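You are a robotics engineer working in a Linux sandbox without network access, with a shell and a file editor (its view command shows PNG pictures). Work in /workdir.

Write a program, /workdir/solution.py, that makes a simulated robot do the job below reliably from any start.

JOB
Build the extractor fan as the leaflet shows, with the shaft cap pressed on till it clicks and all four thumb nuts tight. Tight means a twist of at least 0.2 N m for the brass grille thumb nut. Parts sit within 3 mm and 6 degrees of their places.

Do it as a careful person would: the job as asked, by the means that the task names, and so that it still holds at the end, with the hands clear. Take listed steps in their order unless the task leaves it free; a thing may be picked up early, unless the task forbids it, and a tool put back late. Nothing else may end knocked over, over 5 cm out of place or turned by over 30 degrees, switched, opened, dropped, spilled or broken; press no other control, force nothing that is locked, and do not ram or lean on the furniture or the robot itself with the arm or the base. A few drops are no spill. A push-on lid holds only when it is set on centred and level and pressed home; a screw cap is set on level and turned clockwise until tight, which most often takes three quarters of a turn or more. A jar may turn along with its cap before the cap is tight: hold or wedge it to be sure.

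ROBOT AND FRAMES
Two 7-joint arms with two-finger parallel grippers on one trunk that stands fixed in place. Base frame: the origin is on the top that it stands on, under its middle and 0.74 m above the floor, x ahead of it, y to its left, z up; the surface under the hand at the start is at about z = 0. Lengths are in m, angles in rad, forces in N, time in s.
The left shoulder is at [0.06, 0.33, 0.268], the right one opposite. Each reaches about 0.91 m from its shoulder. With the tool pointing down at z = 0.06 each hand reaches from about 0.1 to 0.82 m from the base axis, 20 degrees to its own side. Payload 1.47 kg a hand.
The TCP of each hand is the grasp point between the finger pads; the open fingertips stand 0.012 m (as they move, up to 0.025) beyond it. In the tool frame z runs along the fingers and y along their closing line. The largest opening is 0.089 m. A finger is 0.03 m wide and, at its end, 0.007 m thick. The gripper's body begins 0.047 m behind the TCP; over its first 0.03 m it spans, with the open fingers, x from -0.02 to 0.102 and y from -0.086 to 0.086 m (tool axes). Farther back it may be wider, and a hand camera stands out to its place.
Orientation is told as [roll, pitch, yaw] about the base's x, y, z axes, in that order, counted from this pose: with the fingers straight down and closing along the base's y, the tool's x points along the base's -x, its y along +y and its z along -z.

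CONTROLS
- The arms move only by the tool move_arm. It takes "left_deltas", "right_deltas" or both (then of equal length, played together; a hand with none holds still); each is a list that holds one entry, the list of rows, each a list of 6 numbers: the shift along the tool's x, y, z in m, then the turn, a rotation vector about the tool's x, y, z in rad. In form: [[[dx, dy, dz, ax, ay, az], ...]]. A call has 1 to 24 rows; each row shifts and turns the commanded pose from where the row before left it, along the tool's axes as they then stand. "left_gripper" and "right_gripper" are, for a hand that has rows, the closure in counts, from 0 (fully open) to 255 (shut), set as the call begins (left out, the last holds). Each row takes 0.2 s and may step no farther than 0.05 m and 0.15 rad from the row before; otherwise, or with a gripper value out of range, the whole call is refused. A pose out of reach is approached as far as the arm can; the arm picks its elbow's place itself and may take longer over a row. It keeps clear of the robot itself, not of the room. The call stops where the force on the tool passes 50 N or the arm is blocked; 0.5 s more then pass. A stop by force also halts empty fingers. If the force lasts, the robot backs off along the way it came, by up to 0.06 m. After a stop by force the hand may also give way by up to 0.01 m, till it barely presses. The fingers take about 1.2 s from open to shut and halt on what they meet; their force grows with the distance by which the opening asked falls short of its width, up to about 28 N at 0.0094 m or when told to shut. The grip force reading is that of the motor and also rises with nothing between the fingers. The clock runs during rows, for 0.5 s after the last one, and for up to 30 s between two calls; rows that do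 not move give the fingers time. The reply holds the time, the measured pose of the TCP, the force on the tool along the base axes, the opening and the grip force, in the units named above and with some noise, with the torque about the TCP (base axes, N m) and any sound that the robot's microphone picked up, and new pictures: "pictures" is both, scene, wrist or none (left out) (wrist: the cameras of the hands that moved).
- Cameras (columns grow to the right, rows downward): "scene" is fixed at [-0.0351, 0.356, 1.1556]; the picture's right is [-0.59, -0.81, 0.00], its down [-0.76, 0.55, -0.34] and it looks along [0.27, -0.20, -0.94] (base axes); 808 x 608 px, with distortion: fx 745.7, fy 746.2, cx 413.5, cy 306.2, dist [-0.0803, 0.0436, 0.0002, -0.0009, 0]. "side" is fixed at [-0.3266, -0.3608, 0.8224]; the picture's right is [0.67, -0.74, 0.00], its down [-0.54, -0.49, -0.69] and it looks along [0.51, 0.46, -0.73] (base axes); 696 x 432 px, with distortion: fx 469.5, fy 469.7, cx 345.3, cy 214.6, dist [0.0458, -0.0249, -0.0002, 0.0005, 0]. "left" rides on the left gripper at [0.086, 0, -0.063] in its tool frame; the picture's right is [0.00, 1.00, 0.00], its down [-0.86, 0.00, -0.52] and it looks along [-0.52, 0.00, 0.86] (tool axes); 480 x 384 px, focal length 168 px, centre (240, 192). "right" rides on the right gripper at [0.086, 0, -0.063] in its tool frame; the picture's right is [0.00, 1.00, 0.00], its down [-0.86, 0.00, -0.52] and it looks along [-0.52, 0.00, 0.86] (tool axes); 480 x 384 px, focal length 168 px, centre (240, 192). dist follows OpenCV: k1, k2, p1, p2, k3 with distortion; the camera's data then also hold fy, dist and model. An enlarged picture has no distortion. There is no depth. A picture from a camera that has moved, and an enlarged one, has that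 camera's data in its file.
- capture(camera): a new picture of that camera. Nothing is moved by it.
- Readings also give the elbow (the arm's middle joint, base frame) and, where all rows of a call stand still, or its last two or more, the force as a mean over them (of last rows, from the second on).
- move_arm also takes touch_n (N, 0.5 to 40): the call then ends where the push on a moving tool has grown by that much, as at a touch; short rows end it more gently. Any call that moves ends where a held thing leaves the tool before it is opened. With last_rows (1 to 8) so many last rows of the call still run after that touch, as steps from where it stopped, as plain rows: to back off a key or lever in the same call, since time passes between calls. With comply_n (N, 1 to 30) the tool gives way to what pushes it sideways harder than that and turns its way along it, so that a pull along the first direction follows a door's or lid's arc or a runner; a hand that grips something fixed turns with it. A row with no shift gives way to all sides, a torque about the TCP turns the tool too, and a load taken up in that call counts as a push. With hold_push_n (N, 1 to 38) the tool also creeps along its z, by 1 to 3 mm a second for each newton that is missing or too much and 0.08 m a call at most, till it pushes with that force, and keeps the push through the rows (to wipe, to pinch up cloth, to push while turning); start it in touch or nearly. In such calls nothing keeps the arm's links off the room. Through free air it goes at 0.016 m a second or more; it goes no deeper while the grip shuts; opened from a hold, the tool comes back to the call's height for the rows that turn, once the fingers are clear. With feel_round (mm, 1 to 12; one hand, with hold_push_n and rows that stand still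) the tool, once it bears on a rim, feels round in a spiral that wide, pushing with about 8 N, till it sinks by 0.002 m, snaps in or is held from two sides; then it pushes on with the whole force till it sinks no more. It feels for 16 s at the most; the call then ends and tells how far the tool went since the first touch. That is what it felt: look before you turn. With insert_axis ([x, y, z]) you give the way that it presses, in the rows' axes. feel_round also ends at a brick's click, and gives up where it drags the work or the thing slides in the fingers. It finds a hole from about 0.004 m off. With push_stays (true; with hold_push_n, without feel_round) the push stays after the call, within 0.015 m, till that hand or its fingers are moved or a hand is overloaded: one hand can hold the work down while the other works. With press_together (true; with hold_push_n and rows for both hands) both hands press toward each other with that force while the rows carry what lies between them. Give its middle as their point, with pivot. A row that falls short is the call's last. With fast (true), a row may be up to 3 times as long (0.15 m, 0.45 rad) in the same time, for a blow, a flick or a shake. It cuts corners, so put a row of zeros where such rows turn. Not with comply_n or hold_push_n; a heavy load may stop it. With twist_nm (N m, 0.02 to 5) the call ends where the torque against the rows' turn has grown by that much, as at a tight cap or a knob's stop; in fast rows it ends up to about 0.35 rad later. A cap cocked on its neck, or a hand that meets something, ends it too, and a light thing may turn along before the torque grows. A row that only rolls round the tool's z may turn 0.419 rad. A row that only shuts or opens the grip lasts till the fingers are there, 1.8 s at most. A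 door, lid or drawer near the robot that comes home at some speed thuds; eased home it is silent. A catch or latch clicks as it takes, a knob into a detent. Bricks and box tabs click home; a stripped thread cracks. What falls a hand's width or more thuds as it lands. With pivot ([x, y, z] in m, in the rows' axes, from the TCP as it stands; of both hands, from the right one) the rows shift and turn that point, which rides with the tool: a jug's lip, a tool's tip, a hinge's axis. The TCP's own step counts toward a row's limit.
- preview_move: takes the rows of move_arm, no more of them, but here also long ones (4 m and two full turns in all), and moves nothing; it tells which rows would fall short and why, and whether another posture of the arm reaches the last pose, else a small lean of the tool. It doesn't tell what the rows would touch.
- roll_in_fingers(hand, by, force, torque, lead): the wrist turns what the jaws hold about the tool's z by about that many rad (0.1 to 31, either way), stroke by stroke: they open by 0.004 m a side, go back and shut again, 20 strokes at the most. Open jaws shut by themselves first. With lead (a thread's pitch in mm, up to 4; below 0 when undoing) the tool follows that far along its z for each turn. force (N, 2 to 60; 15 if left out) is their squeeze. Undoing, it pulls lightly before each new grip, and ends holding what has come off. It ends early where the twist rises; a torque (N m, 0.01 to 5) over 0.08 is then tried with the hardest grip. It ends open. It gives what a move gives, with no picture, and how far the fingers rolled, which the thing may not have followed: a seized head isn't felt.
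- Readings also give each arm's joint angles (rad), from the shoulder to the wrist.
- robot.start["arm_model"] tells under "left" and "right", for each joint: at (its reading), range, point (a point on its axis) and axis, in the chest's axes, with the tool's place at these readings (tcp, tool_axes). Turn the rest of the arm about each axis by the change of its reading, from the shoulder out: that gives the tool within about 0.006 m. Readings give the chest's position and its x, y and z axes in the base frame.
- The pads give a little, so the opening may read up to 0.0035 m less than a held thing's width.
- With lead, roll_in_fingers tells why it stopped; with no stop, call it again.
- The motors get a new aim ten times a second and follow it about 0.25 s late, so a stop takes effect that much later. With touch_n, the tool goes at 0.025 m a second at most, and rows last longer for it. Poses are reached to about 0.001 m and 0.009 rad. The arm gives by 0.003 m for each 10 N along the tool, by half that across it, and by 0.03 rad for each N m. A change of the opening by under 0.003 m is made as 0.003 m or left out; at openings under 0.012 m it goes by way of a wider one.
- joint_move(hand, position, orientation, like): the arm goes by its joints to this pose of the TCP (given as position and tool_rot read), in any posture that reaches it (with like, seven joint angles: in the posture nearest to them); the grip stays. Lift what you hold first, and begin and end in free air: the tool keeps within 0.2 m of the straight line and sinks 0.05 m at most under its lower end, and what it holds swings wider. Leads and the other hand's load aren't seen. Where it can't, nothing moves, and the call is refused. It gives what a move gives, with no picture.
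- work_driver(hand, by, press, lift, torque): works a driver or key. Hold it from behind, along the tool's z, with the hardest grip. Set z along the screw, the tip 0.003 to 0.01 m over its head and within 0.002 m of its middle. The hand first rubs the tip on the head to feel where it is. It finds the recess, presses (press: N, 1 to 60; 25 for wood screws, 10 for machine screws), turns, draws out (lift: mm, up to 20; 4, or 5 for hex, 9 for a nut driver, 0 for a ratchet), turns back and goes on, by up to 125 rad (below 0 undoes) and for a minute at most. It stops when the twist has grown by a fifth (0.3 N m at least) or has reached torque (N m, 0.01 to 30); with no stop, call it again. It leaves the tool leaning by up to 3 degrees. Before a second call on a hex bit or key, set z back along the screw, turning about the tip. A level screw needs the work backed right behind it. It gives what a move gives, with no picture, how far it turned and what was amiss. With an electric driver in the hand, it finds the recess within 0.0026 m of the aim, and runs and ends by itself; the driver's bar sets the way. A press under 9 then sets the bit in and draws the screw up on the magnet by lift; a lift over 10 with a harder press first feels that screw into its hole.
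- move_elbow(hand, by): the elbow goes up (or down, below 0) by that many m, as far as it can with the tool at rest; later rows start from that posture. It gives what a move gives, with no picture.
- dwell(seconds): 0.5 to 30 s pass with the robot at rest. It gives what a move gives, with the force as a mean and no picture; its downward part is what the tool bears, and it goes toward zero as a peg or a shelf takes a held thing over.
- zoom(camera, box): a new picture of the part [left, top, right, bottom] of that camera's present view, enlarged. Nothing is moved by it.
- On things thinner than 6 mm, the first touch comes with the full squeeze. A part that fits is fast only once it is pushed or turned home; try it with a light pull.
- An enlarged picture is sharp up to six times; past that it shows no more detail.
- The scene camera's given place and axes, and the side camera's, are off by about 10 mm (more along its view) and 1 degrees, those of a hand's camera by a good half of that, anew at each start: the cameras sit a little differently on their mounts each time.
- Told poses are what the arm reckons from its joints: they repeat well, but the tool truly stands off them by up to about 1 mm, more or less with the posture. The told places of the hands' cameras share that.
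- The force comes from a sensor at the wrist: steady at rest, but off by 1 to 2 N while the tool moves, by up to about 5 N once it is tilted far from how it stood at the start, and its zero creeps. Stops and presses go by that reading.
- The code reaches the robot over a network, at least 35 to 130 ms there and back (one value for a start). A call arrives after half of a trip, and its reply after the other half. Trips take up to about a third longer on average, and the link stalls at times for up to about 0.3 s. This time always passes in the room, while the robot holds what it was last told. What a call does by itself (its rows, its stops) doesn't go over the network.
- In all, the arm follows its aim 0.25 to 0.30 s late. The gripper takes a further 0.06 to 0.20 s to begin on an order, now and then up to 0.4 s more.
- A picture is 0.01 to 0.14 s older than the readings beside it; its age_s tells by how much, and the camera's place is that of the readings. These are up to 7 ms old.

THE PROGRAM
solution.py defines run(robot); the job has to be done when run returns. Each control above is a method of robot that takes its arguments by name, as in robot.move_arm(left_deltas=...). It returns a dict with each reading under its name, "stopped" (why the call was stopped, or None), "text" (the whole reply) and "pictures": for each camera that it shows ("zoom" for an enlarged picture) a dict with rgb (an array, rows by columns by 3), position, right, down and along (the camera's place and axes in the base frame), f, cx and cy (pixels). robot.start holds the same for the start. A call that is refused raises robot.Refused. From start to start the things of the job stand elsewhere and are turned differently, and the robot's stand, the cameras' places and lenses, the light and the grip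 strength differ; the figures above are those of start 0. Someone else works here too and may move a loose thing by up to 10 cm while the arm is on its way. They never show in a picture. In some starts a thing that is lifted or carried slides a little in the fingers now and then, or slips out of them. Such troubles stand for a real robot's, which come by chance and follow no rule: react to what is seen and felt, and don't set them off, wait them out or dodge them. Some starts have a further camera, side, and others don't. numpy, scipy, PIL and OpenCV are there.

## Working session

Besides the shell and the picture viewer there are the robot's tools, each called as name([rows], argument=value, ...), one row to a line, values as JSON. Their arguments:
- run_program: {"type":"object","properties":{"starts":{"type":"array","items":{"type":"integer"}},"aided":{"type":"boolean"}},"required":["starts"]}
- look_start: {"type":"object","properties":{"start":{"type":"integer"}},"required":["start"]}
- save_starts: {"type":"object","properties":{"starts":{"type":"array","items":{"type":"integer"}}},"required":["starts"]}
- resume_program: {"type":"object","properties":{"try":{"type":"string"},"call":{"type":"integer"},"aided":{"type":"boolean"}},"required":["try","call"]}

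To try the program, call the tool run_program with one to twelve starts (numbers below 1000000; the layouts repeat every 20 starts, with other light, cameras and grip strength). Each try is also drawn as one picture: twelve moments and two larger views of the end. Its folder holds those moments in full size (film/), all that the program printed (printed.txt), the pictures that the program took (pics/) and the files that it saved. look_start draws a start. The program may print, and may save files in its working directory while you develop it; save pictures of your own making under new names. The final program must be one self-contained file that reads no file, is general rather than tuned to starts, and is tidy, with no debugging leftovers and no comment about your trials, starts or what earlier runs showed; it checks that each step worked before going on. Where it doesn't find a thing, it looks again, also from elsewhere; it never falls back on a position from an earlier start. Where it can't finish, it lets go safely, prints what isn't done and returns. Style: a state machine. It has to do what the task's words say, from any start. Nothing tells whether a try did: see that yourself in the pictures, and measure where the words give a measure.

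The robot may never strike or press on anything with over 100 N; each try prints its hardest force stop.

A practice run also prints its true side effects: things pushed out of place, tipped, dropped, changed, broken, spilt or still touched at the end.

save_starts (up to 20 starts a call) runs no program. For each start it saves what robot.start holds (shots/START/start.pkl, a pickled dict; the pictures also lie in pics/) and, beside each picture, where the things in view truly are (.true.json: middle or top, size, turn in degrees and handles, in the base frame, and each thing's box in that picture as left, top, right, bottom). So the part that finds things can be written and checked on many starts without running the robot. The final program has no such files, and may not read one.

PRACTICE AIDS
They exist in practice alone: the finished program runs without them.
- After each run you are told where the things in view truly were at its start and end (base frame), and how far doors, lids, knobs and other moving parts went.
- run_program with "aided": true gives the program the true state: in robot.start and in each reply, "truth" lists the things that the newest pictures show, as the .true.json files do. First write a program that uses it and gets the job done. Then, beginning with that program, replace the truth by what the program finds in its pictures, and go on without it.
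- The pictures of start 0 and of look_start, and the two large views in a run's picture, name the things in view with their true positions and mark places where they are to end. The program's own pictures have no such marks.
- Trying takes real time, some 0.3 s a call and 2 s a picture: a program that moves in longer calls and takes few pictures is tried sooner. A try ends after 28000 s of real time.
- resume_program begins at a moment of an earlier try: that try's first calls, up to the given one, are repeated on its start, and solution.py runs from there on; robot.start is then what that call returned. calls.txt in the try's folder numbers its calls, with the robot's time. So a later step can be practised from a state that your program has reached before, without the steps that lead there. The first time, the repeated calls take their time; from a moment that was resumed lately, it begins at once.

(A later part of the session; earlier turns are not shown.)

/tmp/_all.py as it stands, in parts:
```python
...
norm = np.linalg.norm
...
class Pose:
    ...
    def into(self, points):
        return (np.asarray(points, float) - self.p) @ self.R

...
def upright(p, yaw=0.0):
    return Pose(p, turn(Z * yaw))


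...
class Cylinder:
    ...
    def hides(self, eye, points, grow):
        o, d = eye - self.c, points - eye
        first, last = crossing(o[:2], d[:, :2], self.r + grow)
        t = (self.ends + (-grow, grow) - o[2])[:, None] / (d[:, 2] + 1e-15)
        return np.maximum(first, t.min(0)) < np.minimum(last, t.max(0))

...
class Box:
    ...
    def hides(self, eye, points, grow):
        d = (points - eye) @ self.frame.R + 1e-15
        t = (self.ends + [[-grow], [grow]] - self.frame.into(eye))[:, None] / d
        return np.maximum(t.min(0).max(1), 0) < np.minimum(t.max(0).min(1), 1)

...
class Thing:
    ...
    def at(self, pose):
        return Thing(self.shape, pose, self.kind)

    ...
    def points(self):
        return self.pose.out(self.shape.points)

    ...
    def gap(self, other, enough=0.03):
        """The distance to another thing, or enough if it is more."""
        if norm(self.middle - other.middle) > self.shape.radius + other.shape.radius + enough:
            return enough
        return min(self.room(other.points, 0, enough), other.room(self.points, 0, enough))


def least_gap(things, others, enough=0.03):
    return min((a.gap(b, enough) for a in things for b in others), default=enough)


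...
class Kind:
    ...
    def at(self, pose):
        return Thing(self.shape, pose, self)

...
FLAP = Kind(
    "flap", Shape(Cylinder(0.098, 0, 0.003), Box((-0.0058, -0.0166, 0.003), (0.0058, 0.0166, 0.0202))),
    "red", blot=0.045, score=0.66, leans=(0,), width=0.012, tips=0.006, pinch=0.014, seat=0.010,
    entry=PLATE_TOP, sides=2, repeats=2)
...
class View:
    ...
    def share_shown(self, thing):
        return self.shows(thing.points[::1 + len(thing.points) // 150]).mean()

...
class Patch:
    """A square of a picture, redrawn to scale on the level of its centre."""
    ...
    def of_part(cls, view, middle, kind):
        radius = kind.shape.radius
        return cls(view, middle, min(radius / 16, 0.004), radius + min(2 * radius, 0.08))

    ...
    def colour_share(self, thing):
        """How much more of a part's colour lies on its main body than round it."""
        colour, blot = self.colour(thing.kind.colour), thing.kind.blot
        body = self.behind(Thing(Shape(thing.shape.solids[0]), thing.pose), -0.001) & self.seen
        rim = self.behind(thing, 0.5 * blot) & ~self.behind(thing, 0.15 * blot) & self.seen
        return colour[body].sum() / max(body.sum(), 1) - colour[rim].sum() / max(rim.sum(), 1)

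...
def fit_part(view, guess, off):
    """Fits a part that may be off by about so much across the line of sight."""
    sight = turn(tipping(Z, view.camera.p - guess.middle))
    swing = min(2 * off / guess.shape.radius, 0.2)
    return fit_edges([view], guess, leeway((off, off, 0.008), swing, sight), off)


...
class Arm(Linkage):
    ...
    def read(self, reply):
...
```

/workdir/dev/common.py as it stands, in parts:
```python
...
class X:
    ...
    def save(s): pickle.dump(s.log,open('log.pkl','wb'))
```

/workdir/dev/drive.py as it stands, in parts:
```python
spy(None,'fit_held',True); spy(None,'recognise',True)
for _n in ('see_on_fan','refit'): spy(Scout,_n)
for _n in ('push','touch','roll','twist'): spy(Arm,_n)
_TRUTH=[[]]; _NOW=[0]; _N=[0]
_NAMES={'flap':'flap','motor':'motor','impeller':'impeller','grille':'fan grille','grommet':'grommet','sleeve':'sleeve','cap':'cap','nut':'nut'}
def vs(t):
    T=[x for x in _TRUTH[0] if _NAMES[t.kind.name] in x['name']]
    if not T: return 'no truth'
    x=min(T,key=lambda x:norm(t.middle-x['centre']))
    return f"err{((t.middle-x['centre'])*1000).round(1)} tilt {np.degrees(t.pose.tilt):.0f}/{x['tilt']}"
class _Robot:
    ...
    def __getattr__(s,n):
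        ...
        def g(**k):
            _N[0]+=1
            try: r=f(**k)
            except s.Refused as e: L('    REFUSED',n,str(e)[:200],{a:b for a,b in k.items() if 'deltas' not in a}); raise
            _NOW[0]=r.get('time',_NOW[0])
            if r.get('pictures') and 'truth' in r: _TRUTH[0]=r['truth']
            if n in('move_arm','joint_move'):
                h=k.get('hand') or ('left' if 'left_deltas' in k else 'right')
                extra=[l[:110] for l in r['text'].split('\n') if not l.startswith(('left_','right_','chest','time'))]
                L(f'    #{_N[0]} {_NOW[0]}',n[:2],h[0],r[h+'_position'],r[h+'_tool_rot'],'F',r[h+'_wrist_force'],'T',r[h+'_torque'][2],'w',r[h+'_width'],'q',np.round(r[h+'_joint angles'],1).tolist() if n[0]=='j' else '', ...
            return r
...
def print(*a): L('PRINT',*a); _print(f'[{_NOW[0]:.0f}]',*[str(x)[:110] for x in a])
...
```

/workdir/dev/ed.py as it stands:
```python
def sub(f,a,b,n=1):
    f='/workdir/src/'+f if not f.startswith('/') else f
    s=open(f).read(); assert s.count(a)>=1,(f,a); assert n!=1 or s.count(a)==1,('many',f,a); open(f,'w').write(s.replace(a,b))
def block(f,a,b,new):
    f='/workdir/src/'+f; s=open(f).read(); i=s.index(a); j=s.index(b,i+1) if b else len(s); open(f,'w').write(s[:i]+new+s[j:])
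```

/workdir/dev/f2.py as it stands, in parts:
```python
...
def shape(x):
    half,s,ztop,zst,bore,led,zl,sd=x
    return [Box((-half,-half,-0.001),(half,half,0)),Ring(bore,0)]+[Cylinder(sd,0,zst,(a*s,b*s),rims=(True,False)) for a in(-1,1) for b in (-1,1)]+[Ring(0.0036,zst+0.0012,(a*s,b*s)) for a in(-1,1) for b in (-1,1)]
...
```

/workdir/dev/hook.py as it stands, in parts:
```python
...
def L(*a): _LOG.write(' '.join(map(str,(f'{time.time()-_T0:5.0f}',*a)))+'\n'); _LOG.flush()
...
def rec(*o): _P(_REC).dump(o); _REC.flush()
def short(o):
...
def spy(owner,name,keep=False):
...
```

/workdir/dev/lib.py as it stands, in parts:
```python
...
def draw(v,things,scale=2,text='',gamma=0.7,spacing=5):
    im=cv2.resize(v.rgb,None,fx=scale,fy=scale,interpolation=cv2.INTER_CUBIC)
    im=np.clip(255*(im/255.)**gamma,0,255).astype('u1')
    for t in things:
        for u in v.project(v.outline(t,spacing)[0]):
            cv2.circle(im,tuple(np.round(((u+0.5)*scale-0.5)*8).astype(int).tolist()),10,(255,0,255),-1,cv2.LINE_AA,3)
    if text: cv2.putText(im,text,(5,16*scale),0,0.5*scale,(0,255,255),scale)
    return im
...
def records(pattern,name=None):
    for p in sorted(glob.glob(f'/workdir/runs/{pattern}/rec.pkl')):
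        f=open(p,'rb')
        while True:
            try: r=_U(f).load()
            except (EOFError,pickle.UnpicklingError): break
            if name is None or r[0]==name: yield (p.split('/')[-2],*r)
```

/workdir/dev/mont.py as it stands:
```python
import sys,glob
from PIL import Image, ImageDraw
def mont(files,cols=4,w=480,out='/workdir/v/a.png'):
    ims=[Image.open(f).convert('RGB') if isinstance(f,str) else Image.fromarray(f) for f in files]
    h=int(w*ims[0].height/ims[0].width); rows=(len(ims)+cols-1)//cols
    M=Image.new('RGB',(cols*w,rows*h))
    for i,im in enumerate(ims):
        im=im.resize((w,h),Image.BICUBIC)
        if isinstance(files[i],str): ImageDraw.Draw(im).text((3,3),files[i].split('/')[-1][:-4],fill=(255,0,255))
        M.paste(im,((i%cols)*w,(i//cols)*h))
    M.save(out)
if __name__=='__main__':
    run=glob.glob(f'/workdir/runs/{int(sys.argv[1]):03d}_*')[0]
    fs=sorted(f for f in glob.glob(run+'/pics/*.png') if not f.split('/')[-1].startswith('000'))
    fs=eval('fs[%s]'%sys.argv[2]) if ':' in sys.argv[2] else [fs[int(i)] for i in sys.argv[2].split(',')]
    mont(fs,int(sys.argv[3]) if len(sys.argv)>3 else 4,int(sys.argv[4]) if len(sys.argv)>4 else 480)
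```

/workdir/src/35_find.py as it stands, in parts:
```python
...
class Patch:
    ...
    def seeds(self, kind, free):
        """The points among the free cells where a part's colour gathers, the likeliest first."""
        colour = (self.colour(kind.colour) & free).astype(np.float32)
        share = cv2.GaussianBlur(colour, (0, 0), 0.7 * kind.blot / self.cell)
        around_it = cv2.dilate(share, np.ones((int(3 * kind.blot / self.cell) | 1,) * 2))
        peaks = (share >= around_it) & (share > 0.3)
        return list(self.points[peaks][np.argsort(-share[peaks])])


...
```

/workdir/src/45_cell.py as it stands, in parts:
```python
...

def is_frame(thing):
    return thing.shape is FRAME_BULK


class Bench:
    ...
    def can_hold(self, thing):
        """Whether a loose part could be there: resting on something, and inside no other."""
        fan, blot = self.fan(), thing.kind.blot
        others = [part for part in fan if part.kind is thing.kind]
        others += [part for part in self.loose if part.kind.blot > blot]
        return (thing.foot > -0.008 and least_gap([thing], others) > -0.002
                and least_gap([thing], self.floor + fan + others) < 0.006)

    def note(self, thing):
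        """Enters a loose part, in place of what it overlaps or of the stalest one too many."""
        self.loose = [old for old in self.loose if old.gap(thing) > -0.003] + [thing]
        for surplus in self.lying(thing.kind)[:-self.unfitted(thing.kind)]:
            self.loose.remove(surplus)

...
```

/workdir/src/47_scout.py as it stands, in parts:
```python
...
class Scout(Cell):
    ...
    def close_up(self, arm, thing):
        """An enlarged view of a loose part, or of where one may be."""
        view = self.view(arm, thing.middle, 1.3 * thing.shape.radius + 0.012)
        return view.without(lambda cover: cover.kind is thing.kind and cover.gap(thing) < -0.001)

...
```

```bash
cd /workdir && cut -c1-210 runs/018_start43/log.txt | head -150
```

```text
    0 == set_up None t=0 call=0
    2     #1 2.1 jo l [0.3553, -0.055, 0.2191] [0.0, 0.0, 0.0] F [-0.3, 0.0, 0.1] T 0.0 w 0.089 q [0.8, 0.1, 0.1, 2.0, -0.0, 1.1, -2.2]
    5     #3 4.9 jo l [0.3452, -0.038, 0.2692] [0.0, 0.0, 1.051] F [0.0, -0.4, 0.1] T 0.01 w 0.089 q [0.8, -0.0, 0.1, 2.0, 0.0, 1.2, -1.2]
    8     #5 7.8 jo l [0.3247, -0.0382, 0.2187] [0.002, -0.005, 2.094] F [0.2, -0.1, 0.3] T 0.0 w 0.089 q [0.8, -0.0, 0.2, 2.1, 0.0, 1.1, -0.1]
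   11     #7 10.6 jo l [0.3154, -0.055, 0.2693] [0.002, 0.0, 3.142] F [0.1, 0.0, 0.2] T 0.0 w 0.089 q [0.8, -0.1, 0.2, 2.0, 0.0, 1.2, 1.0]
   14     #9 13.3 jo l [0.3252, -0.073, 0.2189] [-0.004, 0.0, -2.092] F [-0.1, -0.5, -0.2] T 0.0 w 0.089 q [0.8, 0.1, 0.2, 2.0, -0.0, 1.1, 2.0]
   17     #11 16.8 jo l [0.3452, -0.0727, 0.2688] [-0.002, 0.002, -1.047] F [0.1, -0.2, 0.4] T 0.0 w 0.089 q [2.2, 0.2, -1.4, 1.8, 0.2, 1.3, 2.9]
   22     #14 21.7 jo l [0.4581, 0.4752, 0.4778] [0.021, -0.091, 0.076] F [-0.3, 0.1, 0.5] T 0.0 w 0.089 q [-0.3, -0.2, -0.0, 1.5, 0.0, 1.7, 2.9]
   24     #15 24.9 jo r [0.3408, -0.0222, 0.2686] [-0.003, -0.002, 1.044] F [0.1, 0.4, 0.0] T 0.01 w 0.089 q [0.8, -0.2, -0.0, 2.1, -0.0, 1.2, 2.9]
   27     #17 27.6 jo r [0.3211, -0.0219, 0.219] [0.002, 0.002, 2.092] F [0.5, 0.1, 0.1] T 0.0 w 0.089 q [0.8, -0.2, 0.0, 2.3, 0.0, 1.1, 1.9]
   30     #19 30.4 jo r [0.3112, -0.0396, 0.2694] [-0.003, 0.003, -3.14] F [0.7, 0.5, -0.4] T 0.0 w 0.089 q [0.9, -0.3, 0.0, 2.2, 0.0, 1.2, 0.9]
   33     #21 33.2 jo r [0.3208, -0.0566, 0.2186] [-0.004, -0.003, -2.095] F [0.1, 0.4, 0.0] T 0.0 w 0.089 q [0.8, -0.3, -0.0, 2.4, 0.0, 1.1, -0.2]
   35     #23 36.0 jo r [0.3402, -0.0567, 0.2696] [0.003, 0.002, -1.044] F [0.1, 0.5, 0.2] T -0.01 w 0.089 q [0.8, -0.3, 0.0, 2.2, 0.0, 1.2, -1.3]
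   38     #25 38.7 jo r [0.351, -0.0395, 0.2192] [-0.002, 0.002, -0.002] F [0.0, 0.3, 0.0] T -0.01 w 0.089 q [0.8, -0.2, -0.0, 2.3, -0.0, 1.1, -2.4]
   41     #28 40.7 jo r [0.325, -0.0398, 0.2601] [0.0, -0.002, -0.002] F [0.2, 0.4, 0.1] T 0.01 w 0.089 q [0.8, -0.3, 0.0, 2.2, 0.0, 1.2, -2.3]
   43   recognise v flap [0.4622 0.1241 0.0045] -> flap[0.4566 0.1205 0.0091] t0.00 y3.09 s0.82
   44   recognise v impeller [ 0.4682 -0.1979  0.0045] -> impeller[ 0.4602 -0.1904  0.0085] t0.01 y-0.00 s0.86
   46   recognise v nut [ 0.3062 -0.3239  0.0045] -> None
   47   recognise v grommet [ 0.5262 -0.0219  0.0045] -> grommet[ 0.5171 -0.0211  0.0078] t0.01 y0.01 s0.93
   48   recognise v grommet [ 0.3522 -0.1679  0.0045] -> grommet[ 0.348  -0.1649  0.0092] t0.01 y0.00 s0.94
   48   recognise v grommet [ 0.2122 -0.2159  0.0045] -> grommet[ 0.2126 -0.2104  0.0094] t0.00 y-0.00 s0.96
   49   recognise v sleeve [ 0.2382 -0.3299  0.0045] -> sleeve[ 0.2394 -0.2685  0.0106] t0.01 y-0.00 s0.91
   50   recognise v sleeve [0.2402 0.2501 0.0045] -> sleeve[0.2411 0.1908 0.0103] t0.00 y0.00 s0.89
   51   recognise v sleeve [0.3282 0.2481 0.0045] -> sleeve[0.3113 0.1912 0.0093] t0.00 y0.00 s0.85
   52   recognise v sleeve [ 0.3142 -0.2879  0.0045] -> sleeve[ 0.3093 -0.2693  0.0099] t0.00 y0.00 s0.87
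   53     #40 48.4 jo r [0.3753, -0.0397, 0.2594] [0.0, -0.002, -1.047] F [0.1, -0.2, -0.2] T 0.0 w 0.089 q [0.7, -0.2, 0.1, 2.1, 0.0, 1.2, -1.4]
   56   recognise v grommet [ 0.4969 -0.173   0.0045] -> None
   57   recognise v grommet [ 0.4649 -0.155   0.0045] -> None
   59     #44 53.4 jo r [0.325, -0.0899, 0.2587] [-0.002, 0.001, -2.623] F [-0.1, 0.4, -0.1] T 0.0 w 0.089 q [0.7, -0.4, 0.0, 2.3, 0.0, 1.2, 0.2]
   61   recognise v grille [ 0.4361 -0.4087  0.0045] -> grille[ 0.4485 -0.3721  0.0084] t0.00 y0.20 s0.92
   62   recognise v nut [ 0.3061 -0.3247  0.0045] -> None
   63   recognise v grommet [0.1341 0.1333 0.0045] -> grommet[0.137  0.1312 0.0002] t0.01 y-0.00 s0.93
   64   recognise v grommet [ 0.4141 -0.0827  0.0045] -> None
   65   recognise v sleeve [ 0.5321 -0.1387  0.0045] -> None
   66   recognise v sleeve [ 0.5321 -0.1407  0.0045] -> None
   66   recognise v sleeve [ 0.5341 -0.1387  0.0045] -> None
   67   recognise v sleeve [ 0.5341 -0.1407  0.0045] -> None
   68   recognise v sleeve [ 0.5341 -0.1787  0.0045] -> None
   68   recognise v sleeve [ 0.5321 -0.2327  0.0045] -> None
   69   recognise v sleeve [ 0.5321 -0.2087  0.0045] -> None
   72     #57 61.8 jo r [0.3253, -0.1684, 0.1828] [-0.003, 0.799, -1.574] F [0.0, 0.4, -0.2] T -0.03 w 0.089 q [0.1, -0.6, -0.0, 2.8, 0.9, 1.1, -2.1]
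   74   recognise v grommet [0.0535 0.0011 0.0045] -> None
   75   recognise v sleeve [0.5335 0.0851 0.0045] -> None
   76   recognise v sleeve [ 0.5315 -0.1769  0.0045] -> None
   76   recognise v sleeve [0.3255 0.0831 0.0045] -> None
   77   recognise v sleeve [0.3255 0.0851 0.0045] -> None
   78   recognise v sleeve [0.3295 0.0831 0.0045] -> None
   79   recognise v sleeve [0.3295 0.0851 0.0045] -> None
   79   recognise v sleeve [0.3275 0.0831 0.0045] -> None
   80   recognise v sleeve [0.3275 0.0851 0.0045] -> None
   82     #68 68.3 jo r [0.4303, -0.1291, 0.1831] [0.0, 0.799, -0.525] F [-0.3, 0.5, 0.0] T 0.03 w 0.089 q [0.2, 0.3, 0.0, 1.8, 0.5, 1.6, -2.6]
   84   recognise v nut [ 0.3006 -0.3216  0.0045] -> nut[ 0.3047 -0.3091  0.0095] t0.00 y-0.00 s0.94
   85   recognise v grommet [ 0.5326 -0.1416  0.0045] -> None
   86   recognise v grommet [ 0.4806 -0.2316  0.0045] -> None
   87   recognise v grommet [0.4106 0.0184 0.0045] -> None
   88   recognise v grommet [ 0.4926 -0.1696  0.0045] -> None
   89   recognise v grommet [ 0.4106 -0.0856  0.0045] -> None
   90   recognise v sleeve [ 0.5286 -0.1936  0.0045] -> None
   91   recognise v sleeve [0.1886 0.1204 0.0045] -> None
   92   recognise v sleeve [ 0.2806 -0.4376  0.0045] -> None
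   94     #79 76.6 jo r [0.4256, -0.0398, 0.2593] [0.0, 0.004, -1.571] F [0.4, 0.3, 0.0] T 0.0 w 0.089 q [0.6, -0.0, 0.1, 2.0, 0.0, 1.2, -0.9]
   96   recognise v grommet [ 0.4957 -0.1723  0.0045] -> None
   97   recognise v grommet [ 0.4997 -0.2063  0.0045] -> None
   98   recognise v grommet [0.4117 0.0037 0.0045] -> None
  100   recognise v grommet [ 0.4637 -0.1563  0.0045] -> None
  101   recognise v grommet [0.0657 0.0117 0.0045] -> None
  102   recognise v sleeve [ 0.1877 -0.1923  0.0045] -> None
  103     #87 82.6 jo r [0.325, 0.0607, 0.259] [0.002, 0.002, -1.569] F [0.2, 0.5, -0.1] T 0.01 w 0.089 q [0.7, -0.0, 0.3, 2.0, 0.0, 1.2, -0.6]
  106   recognise v grommet [ 0.4694 -0.1598  0.0045] -> None
  107   recognise v grommet [0.4254 0.0022 0.0045] -> None
  107   recognise v sleeve [0.5334 0.1462 0.0045] -> None
  108   recognise v sleeve [ 0.3234 -0.1678  0.0045] -> None
  110     #93 88.5 jo r [0.3248, -0.1398, 0.2588] [0.0, -0.002, 0.002] F [0.1, 0.3, 0.1] T 0.01 w 0.089 q [0.6, -0.5, -0.0, 2.4, -0.0, 1.2, -2.5]
  113   recognise v cap [ 0.2778 -0.466   0.0045] -> cap[ 0.2775 -0.4637 -0.0018] t0.03 y0.00 s0.95
  114   recognise v grommet [ 0.3798 -0.12    0.0045] -> None
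  115   recognise v sleeve [ 0.2778 -0.44    0.0045] -> None
  116     #98 92.8 jo r [0.2247, -0.0391, 0.2585] [-0.002, -0.004, 0.002] F [0.1, 0.7, 0.0] T 0.0 w 0.089 q [1.0, -0.5, 0.0, 2.4, 0.0, 1.2, -2.1]
  119   recognise v nut [0.1821 0.3125 0.0045] -> nut[0.1825 0.3108 0.0003] t0.01 y0.00 s0.96
  120   recognise v nut [ 0.1401 -0.3995  0.0045] -> None
  122   recognise v grommet [ 0.2001 -0.0755  0.0045] -> None
  123   recognise v sleeve [0.0581 0.0005 0.0045] -> None
  123   recognise v sleeve [ 0.4581 -0.0455  0.0045] -> None
  124   recognise v sleeve [ 0.4581 -0.0435  0.0045] -> None
  125   recognise v sleeve [ 0.4581 -0.0415  0.0045] -> None
  126   recognise v sleeve [ 0.4581 -0.0395  0.0045] -> None
  127   recognise v sleeve [ 0.4581 -0.0375  0.0045] -> None
  128   recognise v sleeve [ 0.4581 -0.0355  0.0045] -> None
  128   recognise v sleeve [ 0.4581 -0.0335  0.0045] -> None
  133     #111 107.0 jo l [0.3766, 0.26, 0.2589] [-0.002, -0.002, 0.0] F [-0.1, 0.2, 0.0] T 0.0 w 0.089 q [0.2, -0.5, 0.0, 2.4, 0.0, 1.2, -2.9]
  137   recognise v motor [0.5336 0.3264 0.0045] -> motor[0.5138 0.3219 0.0088] t0.00 y0.45 s0.67
  139   recognise v nut [0.2256 0.3204 0.0045] -> nut[0.2288 0.3165 0.0086] t0.01 y-0.00 s0.93
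  140   recognise v grommet [0.4636 0.3344 0.0045] -> None
  142   recognise v grommet [0.2416 0.0044 0.0045] -> None
  146     #117 118.5 jo r [0.4495, -0.3654, 0.2592] [0.0, 0.0, 0.002] F [0.1, 0.8, -0.2] T 0.01 w 0.089 q [-0.9, -0.4, 0.7, 2.2, 0.2, 1.2, 2.8]
  149   recognise v grommet [ 0.3186 -0.2776  0.0045] -> None
  150   recognise v sleeve [ 0.2946 -0.3076  0.0045] -> None
  150   recognise v sleeve [ 0.2806 -0.4376  0.0045] -> None
  152     #122 123.1 jo l [0.4575, 0.4761, 0.4774] [-0.019, -0.089, 0.564] F [-0.7, 0.0, -0.1] T -0.01 w 0.089 q [-0.4, -0.2, 0.0, 1.5, 0.0, 1.7, -2.9]
  156     #123 128.6 jo r [0.451, 0.0607, 0.2593] [0.001, 0.002, -1.045] F [0.1, 0.4, -0.1] T 0.01 w 0.089 q [0.8, 0.3, 0.0, 1.6, -0.0, 1.3, -1.3]
  158   recognise v grommet [0.52   0.287  0.0045] -> None
  160   recognise v grommet [0.534  0.047  0.0045] -> None
  161   recognise v grommet [0.412  0.003  0.0045] -> None
  163   recognise v grommet [ 0.496  -0.177   0.0045] -> None
  164   recognise v sleeve [ 0.188  -0.069   0.0045] -> None
  165   recognise v sleeve [ 0.312  -0.167   0.0045] -> None
  165   recognise v sleeve [ 0.312  -0.165   0.0045] -> None
  166   recognise v sleeve [ 0.314  -0.167   0.0045] -> None
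  167   recognise v sleeve [ 0.314  -0.165   0.0045] -> None
  168   recognise v sleeve [ 0.316  -0.167   0.0045] -> None
  169   recognise v sleeve [ 0.316  -0.165   0.0045] -> None
  170     #136 137.7 jo r [0.4499, -0.141, 0.2591] [-0.002, -0.001, -2.094] F [-0.1, 0.5, -0.3] T 0.0 w 0.089 q [0.4, -0.1, 0.0, 2.1, 0.0, 1.2, -0.6]
  172   recognise v nut [ 0.2955 -0.3194  0.0045] -> nut[ 0.3038 -0.309   0.0072] t0.00 y0.00 s0.92
  173   recognise v grommet [ 0.5195 -0.3034  0.0045] -> None
  174   recognise v grommet [ 0.5015 -0.2034  0.0045] -> None
  175   recognise v sleeve [ 0.5355 -0.0114  0.0045] -> None
  176   recognise v sleeve [ 0.2035 -0.0394  0.0045] -> None
  177   recognise v sleeve [ 0.2035 -0.0354  0.0045] -> None
  177   recognise v sleeve [ 0.2035 -0.0374  0.0045] -> None
  178   recognise v sleeve [ 0.2035 -0.0314  0.0045] -> None
  179   recognise v sleeve [ 0.2035 -0.0294  0.0045] -> None
  180   recognise v sleeve [ 0.2035 -0.0274  0.0045] -> None
  180   recognise v sleeve [ 0.2035 -0.0334  0.0045] -> None
  182     #149 145.2 jo r [0.3992, -0.3652, 0.2592] [0.002, 0.004, -2.094] F [0.2, 0.1, -0.5] T 0.01 w 0.089 q [-0.1, -0.5, -0.0, 2.4, -0.0, 1.2, -1.1]
  184   recognise v nut [ 0.1359 -0.3995  0.0045] -> nut[ 0.1399 -0.3979 -0.001 ] t0.01 y0.00 s0.91
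  185   recognise v grommet [ 0.3739 -0.4295  0.0045] -> None
  187   recognise v grommet [ 0.5239 -0.3215  0.0045] -> None
  188   recognise v sleeve [ 0.5339 -0.2475  0.0045] -> None
  188   recognise v sleeve [ 0.2799 -0.4375  0.0045] -> None
  188 == next_part None t=145.2 call=155
  188 == find flap t=145.2 call=155
  190     #156 150.8 mo r [0.3993, -0.365, 0.2591] [0.002, 0.002, -2.094] F [0.1, 0.2, -0.2] T 0.0 w 0.024 q  right joints allow a turn about the tool's z of: [5.411, -3.142]
  191     #157 153.6 jo r [0.4578, 0.1188, 0.1399] [0.002, -0.002, -1.616] F [-0.3, 0.5, -0.3] T 0.0 w 0.024 q [0.8, 0.5, 0.0, 1.6, -0.0, 1.0, -0.7]
  191   pick right flap[0.4566 0.1205 0.009 ] t0.00 y3.10 pitch 0.0 pinch [ 0.   0.  16.9] True
  191 == approach flap t=153.6 call=157
  193   recognise v grommet [0.5193 0.2167 0.0045] -> None
  194   recognise v flap [0.4563 0.1159 0.009 ] -> None
  194   refit right flap[0.4566 0.1205 0.009 ] t0.00 y3.10 -> None
  194 == find flap t=153.6 call=160
  196     #161 157.6 jo r [0.458, -0.4769, 0.4778] [0.052, 0.075, -2.826] F [0.7, 0.4, 0.3] T -0.02 w 0.024 q [-0.3, -0.1, -0.0, 1.5, 0.0, 1.7, -0.7]
  197     #162 159.4 jo l [0.45, 0.1098, 0.258] [0.0, 0.002, 0.52] F [0.2, 0.2, 0.0] T 0.0 w 0.089 q [0.5, -0.1, 0.0, 2.1, 0.0, 1.2, -2.1]
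  200   recognise v flap [0.4591 0.1213 0.0045] -> flap[0.4558 0.1202 0.0101] t0.01 y-0.03 s0.87
  202   recognise v grommet [0.5171 0.2653 0.0045] -> None
  203   recognise v grommet [0.5331 0.1493 0.0045] -> None
  205   recognise v grommet [0.5351 0.1213 0.0045] -> None
  206   recognise v grommet [0.3191 0.2073 0.0045] -> None
  207   recognise v grommet [0.4911 0.2813 0.0045] -> None
  208   recognise v sleeve [ 0.5271 -0.2467  0.0045] -> None
  209     #171 167.1 mo l [0.4509, 0.1102, 0.2586] [-0.002, 0.004, 0.522] F [-0.4, 0.3, 0.6] T -0.01 w 0.024 q  left joints allow a turn about the tool's z of: [0.873, -5.061]
  211     #172 169.1 jo l [0.4561, 0.1212, 0.1397] [0.004, 0.004, 1.546] F [-0.5, 0.0, 0.4] T -0.01 w 0.024 q [0.4, 0.0, 0.1, 2.3, 0.0, 0.8, -1.1]
  211   pick left flap[0.4561 0.1204 0.009 ] t0.00 y-0.03 pitch 0.0 pinch [ 0.   0.  16.9] True
```

```bash
cd /workdir && grep -v "recognise v \(grom\|slee\|nut\|cap\)" runs/018_start43/log.txt | cut -c1-150 | sed -n 75,110p; cat > /tmp/t.py <<'EOF'
exec(open('/workdir/dev/lib.py').read())
ims=[]
for run,_,a,r in records('018_start4*','recognise'):
    v,k,seed=a
    if k is FLAP and r is None and len(ims)<6:
        t=FLAP.at(upright((0.4562,0.1204 if '43' in run else 0.2204,0.009),0))
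        f=fit_part(v,t,0.002)
        print(run,f.score,v.share_shown(f.thing),Patch.of_part(v,f.thing.middle,FLAP).colour_share(f.thing))
        ims.append(draw(v,[f.thing],1))
print([i.shape for i in ims])
Image.fromarray(np.hstack([cv2.resize(i,(600,480)) for i in ims[:2]])).save('/workdir/v/a.png')
EOF
OMP_NUM_THREADS=1 python3 /tmp/t.py
```

```text
  252   refit left flap[0.456 0.121 0.009] t0.00 y3.12 -> None
  252 == find flap t=194.1 call=215
  253     #216 197.4 jo l [0.4508, 0.1095, 0.2599] [-0.002, 0.002, 1.566] F [0.0, 0.1, 0.4] T 0.0 w 0.024 q [0.4, -0.1, 0.1, 2.1, 0.0, 1.2, -1.1]
  255   recognise v flap [0.4571 0.1228 0.0045] -> flap[0.4558 0.1206 0.0099] t0.01 y3.11 s0.89
  264     #225 203.7 jo l [0.4555, 0.1208, 0.1397] [0.0, 0.0, 1.545] F [0.1, 0.3, 0.6] T -0.02 w 0.024 q [0.4, 0.0, 0.1, 2.3, -0.0, 0.8, -1.1]
  264   pick left flap[0.4559 0.1208 0.009 ] t0.00 y3.11 pitch 0.0 pinch [ 0.   0.  16.9] True
  264 == approach flap t=203.7 call=225
  267   recognise v flap [0.4561 0.1253 0.009 ] -> None
  267   refit left flap[0.4559 0.1208 0.009 ] t0.00 y3.11 -> None
  267 == find flap t=203.7 call=228
  268     #229 206.0 jo l [0.4509, 0.1098, 0.2593] [0.002, 0.004, 1.572] F [0.8, 0.2, 0.8] T -0.01 w 0.024 q [0.4, -0.1, 0.1, 2.0, 0.0, 1.2, -1.1]
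  270   recognise v flap [0.4562 0.1229 0.0045] -> flap[0.456  0.1205 0.01  ] t0.01 y-0.03 s0.89
  273     #233 209.4 jo l [0.4559, 0.1207, 0.1395] [0.0, -0.002, 1.548] F [-0.2, 0.1, 0.0] T 0.0 w 0.024 q [0.4, 0.0, 0.1, 2.3, -0.0, 0.8, -1.1]
  273   pick left flap[0.456  0.1207 0.009 ] t0.00 y-0.02 pitch 0.0 pinch [ 0.   0.  16.9] True
  273 == approach flap t=209.4 call=233
  275   recognise v flap [0.4562 0.1252 0.009 ] -> None
  275   refit left flap[0.456  0.1207 0.009 ] t0.00 y-0.02 -> None
  275 == find flap t=209.4 call=236
  276     #237 211.8 jo l [0.4508, 0.1091, 0.2592] [-0.004, 0.004, 1.567] F [-0.2, -0.1, 0.6] T -0.01 w 0.024 q [0.4, -0.1, 0.1, 2.1, 0.0, 1.2, -1.1]
  278   recognise v flap [0.4556 0.1228 0.0045] -> flap[0.4559 0.1205 0.0101] t0.01 y-0.04 s0.89
  291     #250 219.7 jo l [0.4556, 0.1212, 0.1394] [0.003, -0.003, 1.546] F [-0.3, 0.0, 0.2] T 0.0 w 0.024 q [0.4, 0.0, 0.1, 2.3, -0.0, 0.8, -1.1]
  291   pick left flap[0.4559 0.1208 0.009 ] t0.00 y-0.03 pitch 0.0 pinch [ 0.   0.  16.9] True
  291 == approach flap t=219.7 call=250
  293   recognise v flap [0.4561 0.1253 0.009 ] -> None
  293   refit left flap[0.4559 0.1208 0.009 ] t0.00 y-0.03 -> None
  293 == find flap t=219.7 call=253
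  294     #254 222.0 jo l [0.4512, 0.1101, 0.2592] [-0.002, 0.004, 1.569] F [-0.1, 0.4, 0.3] T 0.0 w 0.024 q [0.4, -0.1, 0.1, 2.1, 0.0, 1.2, -1.1]
  296   recognise v flap [0.4555 0.1234 0.0045] -> flap[0.4559 0.1207 0.0101] t0.01 y-0.03 s0.88
  309     #267 230.0 jo l [0.4561, 0.1209, 0.1398] [0.003, -0.002, 1.547] F [0.0, 0.1, 0.6] T 0.0 w 0.024 q [0.4, 0.0, 0.1, 2.3, -0.0, 0.8, -1.1]
  309   pick left flap[0.456 0.121 0.009] t0.00 y-0.03 pitch 0.0 pinch [ 0.   0.  16.9] True
  309 == approach flap t=230.0 call=267
  312   recognise v flap [0.4561 0.1255 0.009 ] -> None
  312   refit left flap[0.456 0.121 0.009] t0.00 y-0.03 -> None
  312 == find flap t=230.0 call=271
  313     #272 232.9 jo l [0.4505, 0.1104, 0.2592] [-0.002, 0.003, 1.569] F [-0.3, 0.2, 0.2] T -0.01 w 0.024 q [0.4, -0.1, 0.1, 2.1, 0.0, 1.2, -1.1]
  316   recognise v flap [0.4556 0.1236 0.0045] -> flap[0.4561 0.1207 0.0103] t0.01 y-0.03 s0.89
018_start42 0.9105328779860691 0.1875 1.0
018_start42 0.696923265155015 0.6145833333333334 1.0
018_start42 0.7397726181717471 0.5625 1.0
018_start42 0.9280863141666923 0.4479166666666667 1.0
018_start42 0.7476352508636753 0.5833333333333334 1.0
018_start42 0.7113433146617667 0.6458333333333334 1.0
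[(384, 480, 3), (384, 480, 3), (384, 480, 3), (384, 480, 3), (384, 480, 3), (384, 480, 3)]
```

View /workdir/v/a.png

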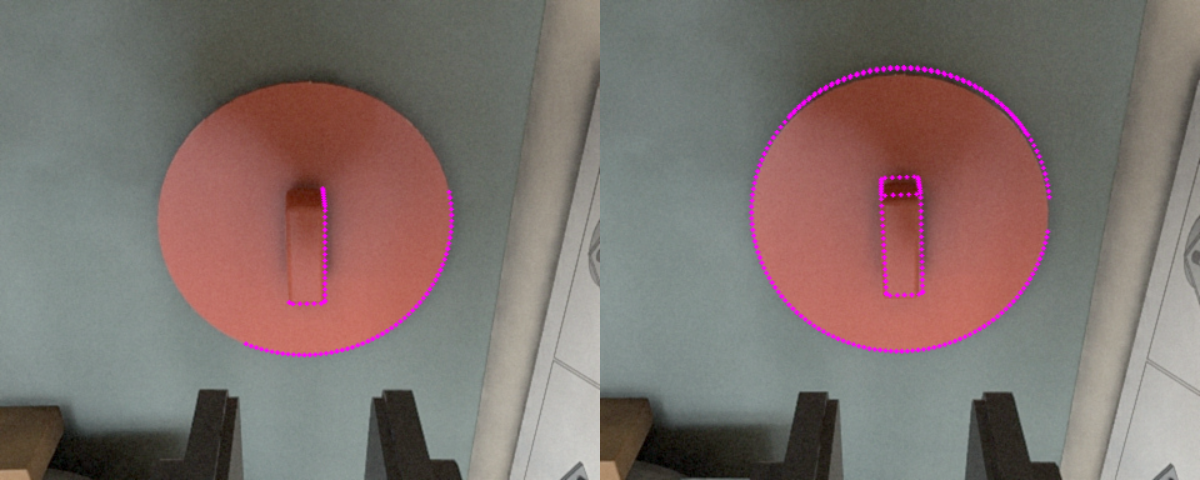

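```bash
cd /workdir && cat > /tmp/t.py <<'EOF'
exec(open('/workdir/dev/lib.py').read())
n=0
for run,_,a,r in records('018_start4*','recognise'):
    v,k,seed=a
    if k is FLAP and r is None and n<3:
        n+=1
        t=FLAP.at(upright((0.4562,0.1204 if '43' in run else 0.2204,0.009),0))
        print(v.camera.p)
        for c in v.covers:
            h=c.hides(v.camera.p,t.points,0.0007).mean()
            if h>0: print('  ',h,c.kind and c.kind.name,[type(s).__name__ for s in c.shape.solids],c.pose.p,[s.hides(c.pose.into(v.camera.p),c.pose.into(t.points),0.0007).mean().round(2) for s in c.shape.solids])
EOF
OMP_NUM_THREADS=1 python3 /tmp/t.py
```

```text
[0.4544 0.3055 0.2042]
   0.6822916666666666 flap ['Cylinder', 'Box'] [0.4536 0.2212 0.009 ] [np.float64(0.61), np.float64(0.11)]
[0.4546 0.3034 0.2044]
   0.703125 flap ['Cylinder', 'Box'] [0.4549 0.2196 0.009 ] [np.float64(0.66), np.float64(0.1)]
[0.4541 0.3043 0.2041]
   0.7291666666666666 flap ['Cylinder', 'Box'] [0.4548 0.2198 0.009 ] [np.float64(0.66), np.float64(0.13)]
```

```bash
cd /workdir && cat > /tmp/e.py <<'EOF'
exec(open('/workdir/dev/ed.py').read())
sub('45_cell.py','''def is_frame(thing):''','''def overlap(a, b):
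    """Whether two parts are in each other's place."""
    return norm(a.middle - b.middle) < min(a.kind.blot, b.kind.blot) or a.gap(b) < -0.003


def is_frame(thing):''')
sub('45_cell.py',"thing.foot > -0.008 and least_gap([thing], others) > -0.002","thing.foot > -0.008 and not any(overlap(thing, other) for other in others)")
sub('45_cell.py',"if old.gap(thing) > -0.003]","if not overlap(old, thing)]")
sub('47_scout.py',"cover.gap(thing) < -0.001)","overlap(cover, thing))")
sub('35_find.py',"""        return list(self.points[peaks][np.argsort(-share[peaks])])
""","""        seeds = []
        for point in self.points[peaks][np.argsort(-share[peaks])]:
            if all(norm(point - seed) > 2 * kind.blot for seed in seeds):
                seeds.append(point)
        return seeds
""")
sub('/workdir/dev/drive.py',"spy(None,'fit_held',True); spy(None,'recognise',True)","""spy(None,'fit_held',True)
_rc=recognise
def recognise(v,k,seed):
    r=_rc(v,k,seed); who=sys._getframe(1).f_code.co_name
    if r or who=='refit': L('  recognise',k.name,seed,short(r),vs(r.thing) if r else '')
    if r or who=='refit' or k.colour not in('black','cream'): rec('recognise',(v,k,seed),r)
    return r""")
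sub('/workdir/dev/drive.py',"if not l.startswith(('left_','right_','chest','time'))]","if not l.startswith(('left_','right_','chest','time','left joints allow','right joints allow'))]")
EOF
python3 /tmp/e.py && dev/mk.sh dev/hook.py dev/drive.py; grep -n "^   *[0-9]* == " runs/018_start43/log.txt | head -4; sed -n 150,160p runs/018_start43/calls.txt | cut -c1-150
```

```text
1:    0 == set_up None t=0 call=0
129:  188 == next_part None t=145.2 call=155
130:  188 == find flap t=145.2 call=155
134:  191 == approach flap t=153.6 call=157
150 145.3 s zoom
151 146.2 s zoom
152 146.7 s zoom
153 147.4 s zoom
154 148.2 s zoom
155 148.7 s zoom
156 150.8 s move_arm
157 153.6 s joint_move
158 153.7 s zoom
159 154.0 s zoom
160 154.9 s zoom
```

run_program(starts=[43,42], aided=true)

```text
start 43: the program ran to its end; ended at 1975 s after 1471 calls; force stops 0; side effects: none; picture: runs/019_start43/film.png
truly, at the start (base frame, m): red draft flap middle [0.455, 0.12, 0.02], turned -90.0 degrees; fan motor middle [0.512, 0.323, 0.047], turned 27.0 degrees; yellow impeller middle [0.46, -0.19, 0.022], turned -90.0 degrees; white fan grille middle [0.449, -0.372, 0.019], turned 12.0 degrees; rubber grommet middle [0.515, -0.021, 0.015], turned 113.0 degrees; cream spacer sleeve middle [0.31, 0.19, 0.045], turned -90.0 degrees; rubber grommet middle [0.137, 0.129, 0.006], turned -180.0 degrees; cream spacer sleeve middle [0.24, 0.19, 0.045], turned -90.0 degrees; rubber grommet middle [0.348, -0.165, 0.015], turned -161.0 degrees; cream spacer sleeve middle [0.31, -0.27, 0.045], turned -90.0 degrees; rubber grommet middle [0.213, -0.211, 0.015], turned -52.0 degrees; cream spacer sleeve middle [0.24, -0.27, 0.045], turned -90.0 degrees; green shaft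 cap middle [0.278, -0.462, 0.008], turned -125.0 degrees; brass grille thumb nut middle [0.181, 0.309, 0.007], turned 122.0 degrees; brass grille thumb nut middle [0.228, 0.314, 0.016], turned 81.0 degrees; brass grille thumb nut middle [0.305, -0.309, 0.016], turned -141.0 degrees
truly, at the end (base frame, m): red draft flap middle [0.331, -0.039, 0.03], turned -92.0 degrees; fan motor middle [0.331, -0.039, 0.082], turned -1.0 degrees; yellow impeller middle [0.331, -0.039, 0.1], turned -89.0 degrees; white fan grille middle [0.33, -0.039, 0.143], turned -2.0 degrees; rubber grommet middle [0.388, -0.098, 0.051], turned 111.0 degrees; cream spacer sleeve middle [0.271, -0.096, 0.097], turned -88.0 degrees; rubber grommet middle [0.271, -0.096, 0.051], turned 174.0 degrees; cream spacer sleeve middle [0.387, -0.099, 0.097], turned -89.0 degrees; rubber grommet middle [0.39, 0.018, 0.051], turned -112.0 degrees; cream spacer sleeve middle [0.39, 0.017, 0.097], turned -88.0 degrees; rubber grommet middle [0.274, 0.02, 0.051], turned -39.0 degrees; cream spacer sleeve middle [0.274, 0.02, 0.097], turned -88.0 degrees; green shaft cap middle [0.331, -0.039, 0.121], turned -127.0 degrees; brass grille thumb nut middle [0.181, 0.309, 0.007], turned 122.0 degrees; brass grille thumb nut middle [0.271, -0.096, 0.145], turned 38.0 degrees; brass grille thumb nut middle [0.39, 0.017, 0.145], turned 178.0 degrees
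[265] GRIP: the grommet does not show between the fingers
[352] GRIP: the grommet does not show between the fingers
[1214] SCREW: the nut does not get tight
[1377] FIND: it found no way there; nothing moved
[1900] SCREW: the nut does not get tight
[1935] FIND: it found no way there; nothing moved
[1940] FIND: it found no way there; nothing moved
[1945] FIND: it found no way there; nothing moved
[1950] FIND: it found no way there; nothing moved
[1955] FIND: it found no way there; nothing moved
[1960] FIND: it found no way there; nothing moved
[1966] FIND: it found no way there; nothing moved
[1971] FIND: it found no way there; nothing moved
[1974] Not fitted: nut x2
real 6606 sim 1974.5

start 42: the program ran to its end; ended at 1209 s after 1233 calls; force stops 0; side effects: none; picture: runs/019_start42/film.png
truly, at the start (base frame, m): red draft flap middle [0.455, 0.22, 0.02], turned -90.0 degrees; fan motor middle [0.337, 0.449, 0.047], turned -114.0 degrees; yellow impeller middle [0.473, -0.139, 0.022], turned 97.0 degrees; white fan grille middle [0.463, -0.319, 0.019], turned -20.0 degrees; rubber grommet middle [0.326, 0.26, 0.015], turned 105.0 degrees; cream spacer sleeve middle [0.31, 0.29, 0.045], turned -90.0 degrees; rubber grommet middle [0.196, 0.267, 0.015], turned 121.0 degrees; cream spacer sleeve middle [0.24, 0.29, 0.045], turned -90.0 degrees; rubber grommet middle [0.366, -0.074, 0.015], turned 149.0 degrees; cream spacer sleeve middle [0.31, -0.17, 0.045], turned -90.0 degrees; rubber grommet middle [0.137, 0.223, 0.006], turned 113.0 degrees; cream spacer sleeve middle [0.24, -0.17, 0.045], turned -90.0 degrees; green shaft cap middle [0.293, -0.325, 0.017], turned 61.0 degrees; brass grille thumb nut middle [0.239, 0.325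, 0.016], turned 176.0 degrees; brass grille thumb nut middle [0.208, 0.429, 0.016], turned 72.0 degrees; brass grille thumb nut middle [0.293, -0.286, 0.016], turned 5.0 degrees
truly, at the end (base frame, m): red draft flap middle [0.453, 0.29, 0.02], turned -90.0 degrees; fan motor middle [0.337, 0.449, 0.047], turned -114.0 degrees; yellow impeller middle [0.473, -0.139, 0.022], turned 97.0 degrees; white fan grille middle [0.463, -0.319, 0.019], turned -20.0 degrees; rubber grommet middle [0.326, 0.26, 0.015], turned 105.0 degrees; cream spacer sleeve middle [0.31, 0.29, 0.045], turned -90.0 degrees; rubber grommet middle [0.196, 0.267, 0.015], turned 121.0 degrees; cream spacer sleeve middle [0.24, 0.29, 0.045], turned -90.0 degrees; rubber grommet middle [0.366, -0.074, 0.015], turned 149.0 degrees; cream spacer sleeve middle [0.31, -0.17, 0.045], turned -90.0 degrees; rubber grommet middle [0.137, 0.223, 0.006], turned 113.0 degrees; cream spacer sleeve middle [0.24, -0.17, 0.045], turned -90.0 degrees; green shaft cap middle [0.293, -0.325, 0.017], turned 61.0 degrees; brass grille thumb nut middle [0.239, 0.325, 0.016], turned 176.0 degrees; brass grille thumb nut middle [0.208, 0.429, 0.016], turned 72.0 degrees; brass grille thumb nut middle [0.293, -0.286, 0.016], turned 5.0 degrees
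[159] FIT: the flap did not go on
[170] FIT: the flap did not go on
[182] FIT: the flap did not go on
[219] FIT: the flap did not go on
[232] FIT: the flap did not go on
[244] FIT: the flap did not go on
[282] FIT: the flap did not go on
[294] FIT: the flap did not go on
[306] FIT: the flap did not go on
[345] FIT: the flap did not go on
[357] FIT: the flap did not go on
[369] FIT: the flap did not go on
[410] FIT: the flap did not go on
[422] FIT: the flap did not go on
[432] FIT: the flap did not go on
[473] FIT: the flap did not go on
[485] FIT: the flap did not go on
[497] FIT: the flap did not go on
[538] FIT: the flap did not go on
[550] FIT: the flap did not go on
[562] FIT: the flap did not go on
[598] FIT: the flap did not go on
[610] FIT: the flap did not go on
[622] FIT: the flap did not go on
[662] FIT: the flap did not go on
[674] FIT: the flap did not go on
[686] FIT: the flap did not go on
[725] FIT: the flap did not go on
[737] FIT: the flap did not go on
[749] FIT: the flap did not go on
[789] FIT: the flap did not go on
[802] FIT: the flap did not go on
[814] FIT: the flap did not go on
[853] FIT: the flap did not go on
[866] FIT: the flap did not go on
[877] FIT: the flap did not go on
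[918] FIT: the flap did not go on
[930] FIT: the flap did not go on
[942] FIT: the flap did not go on
[978] FIT: the flap did not go on
[990] FIT: the flap did not go on
[1002] FIT: the flap did not go on
[1042] FIT: the flap did not go on
[1055] FIT: the flap did not go on
[1067] FIT: the flap did not go on
[1106] FIT: the flap did not go on
[1117] FIT: the flap did not go on
[1130] FIT: the flap did not go on
[1171] FIT: the flap did not go on
[1183] FIT: the flap did not go on
[1194] FIT: the flap did not go on
[1209] Not fitted: flap x1, grommet x4, motor x1, impeller x1, cap x1, sleeve x4, grille x1, nut x4
real 2083 sim 1209.4
```

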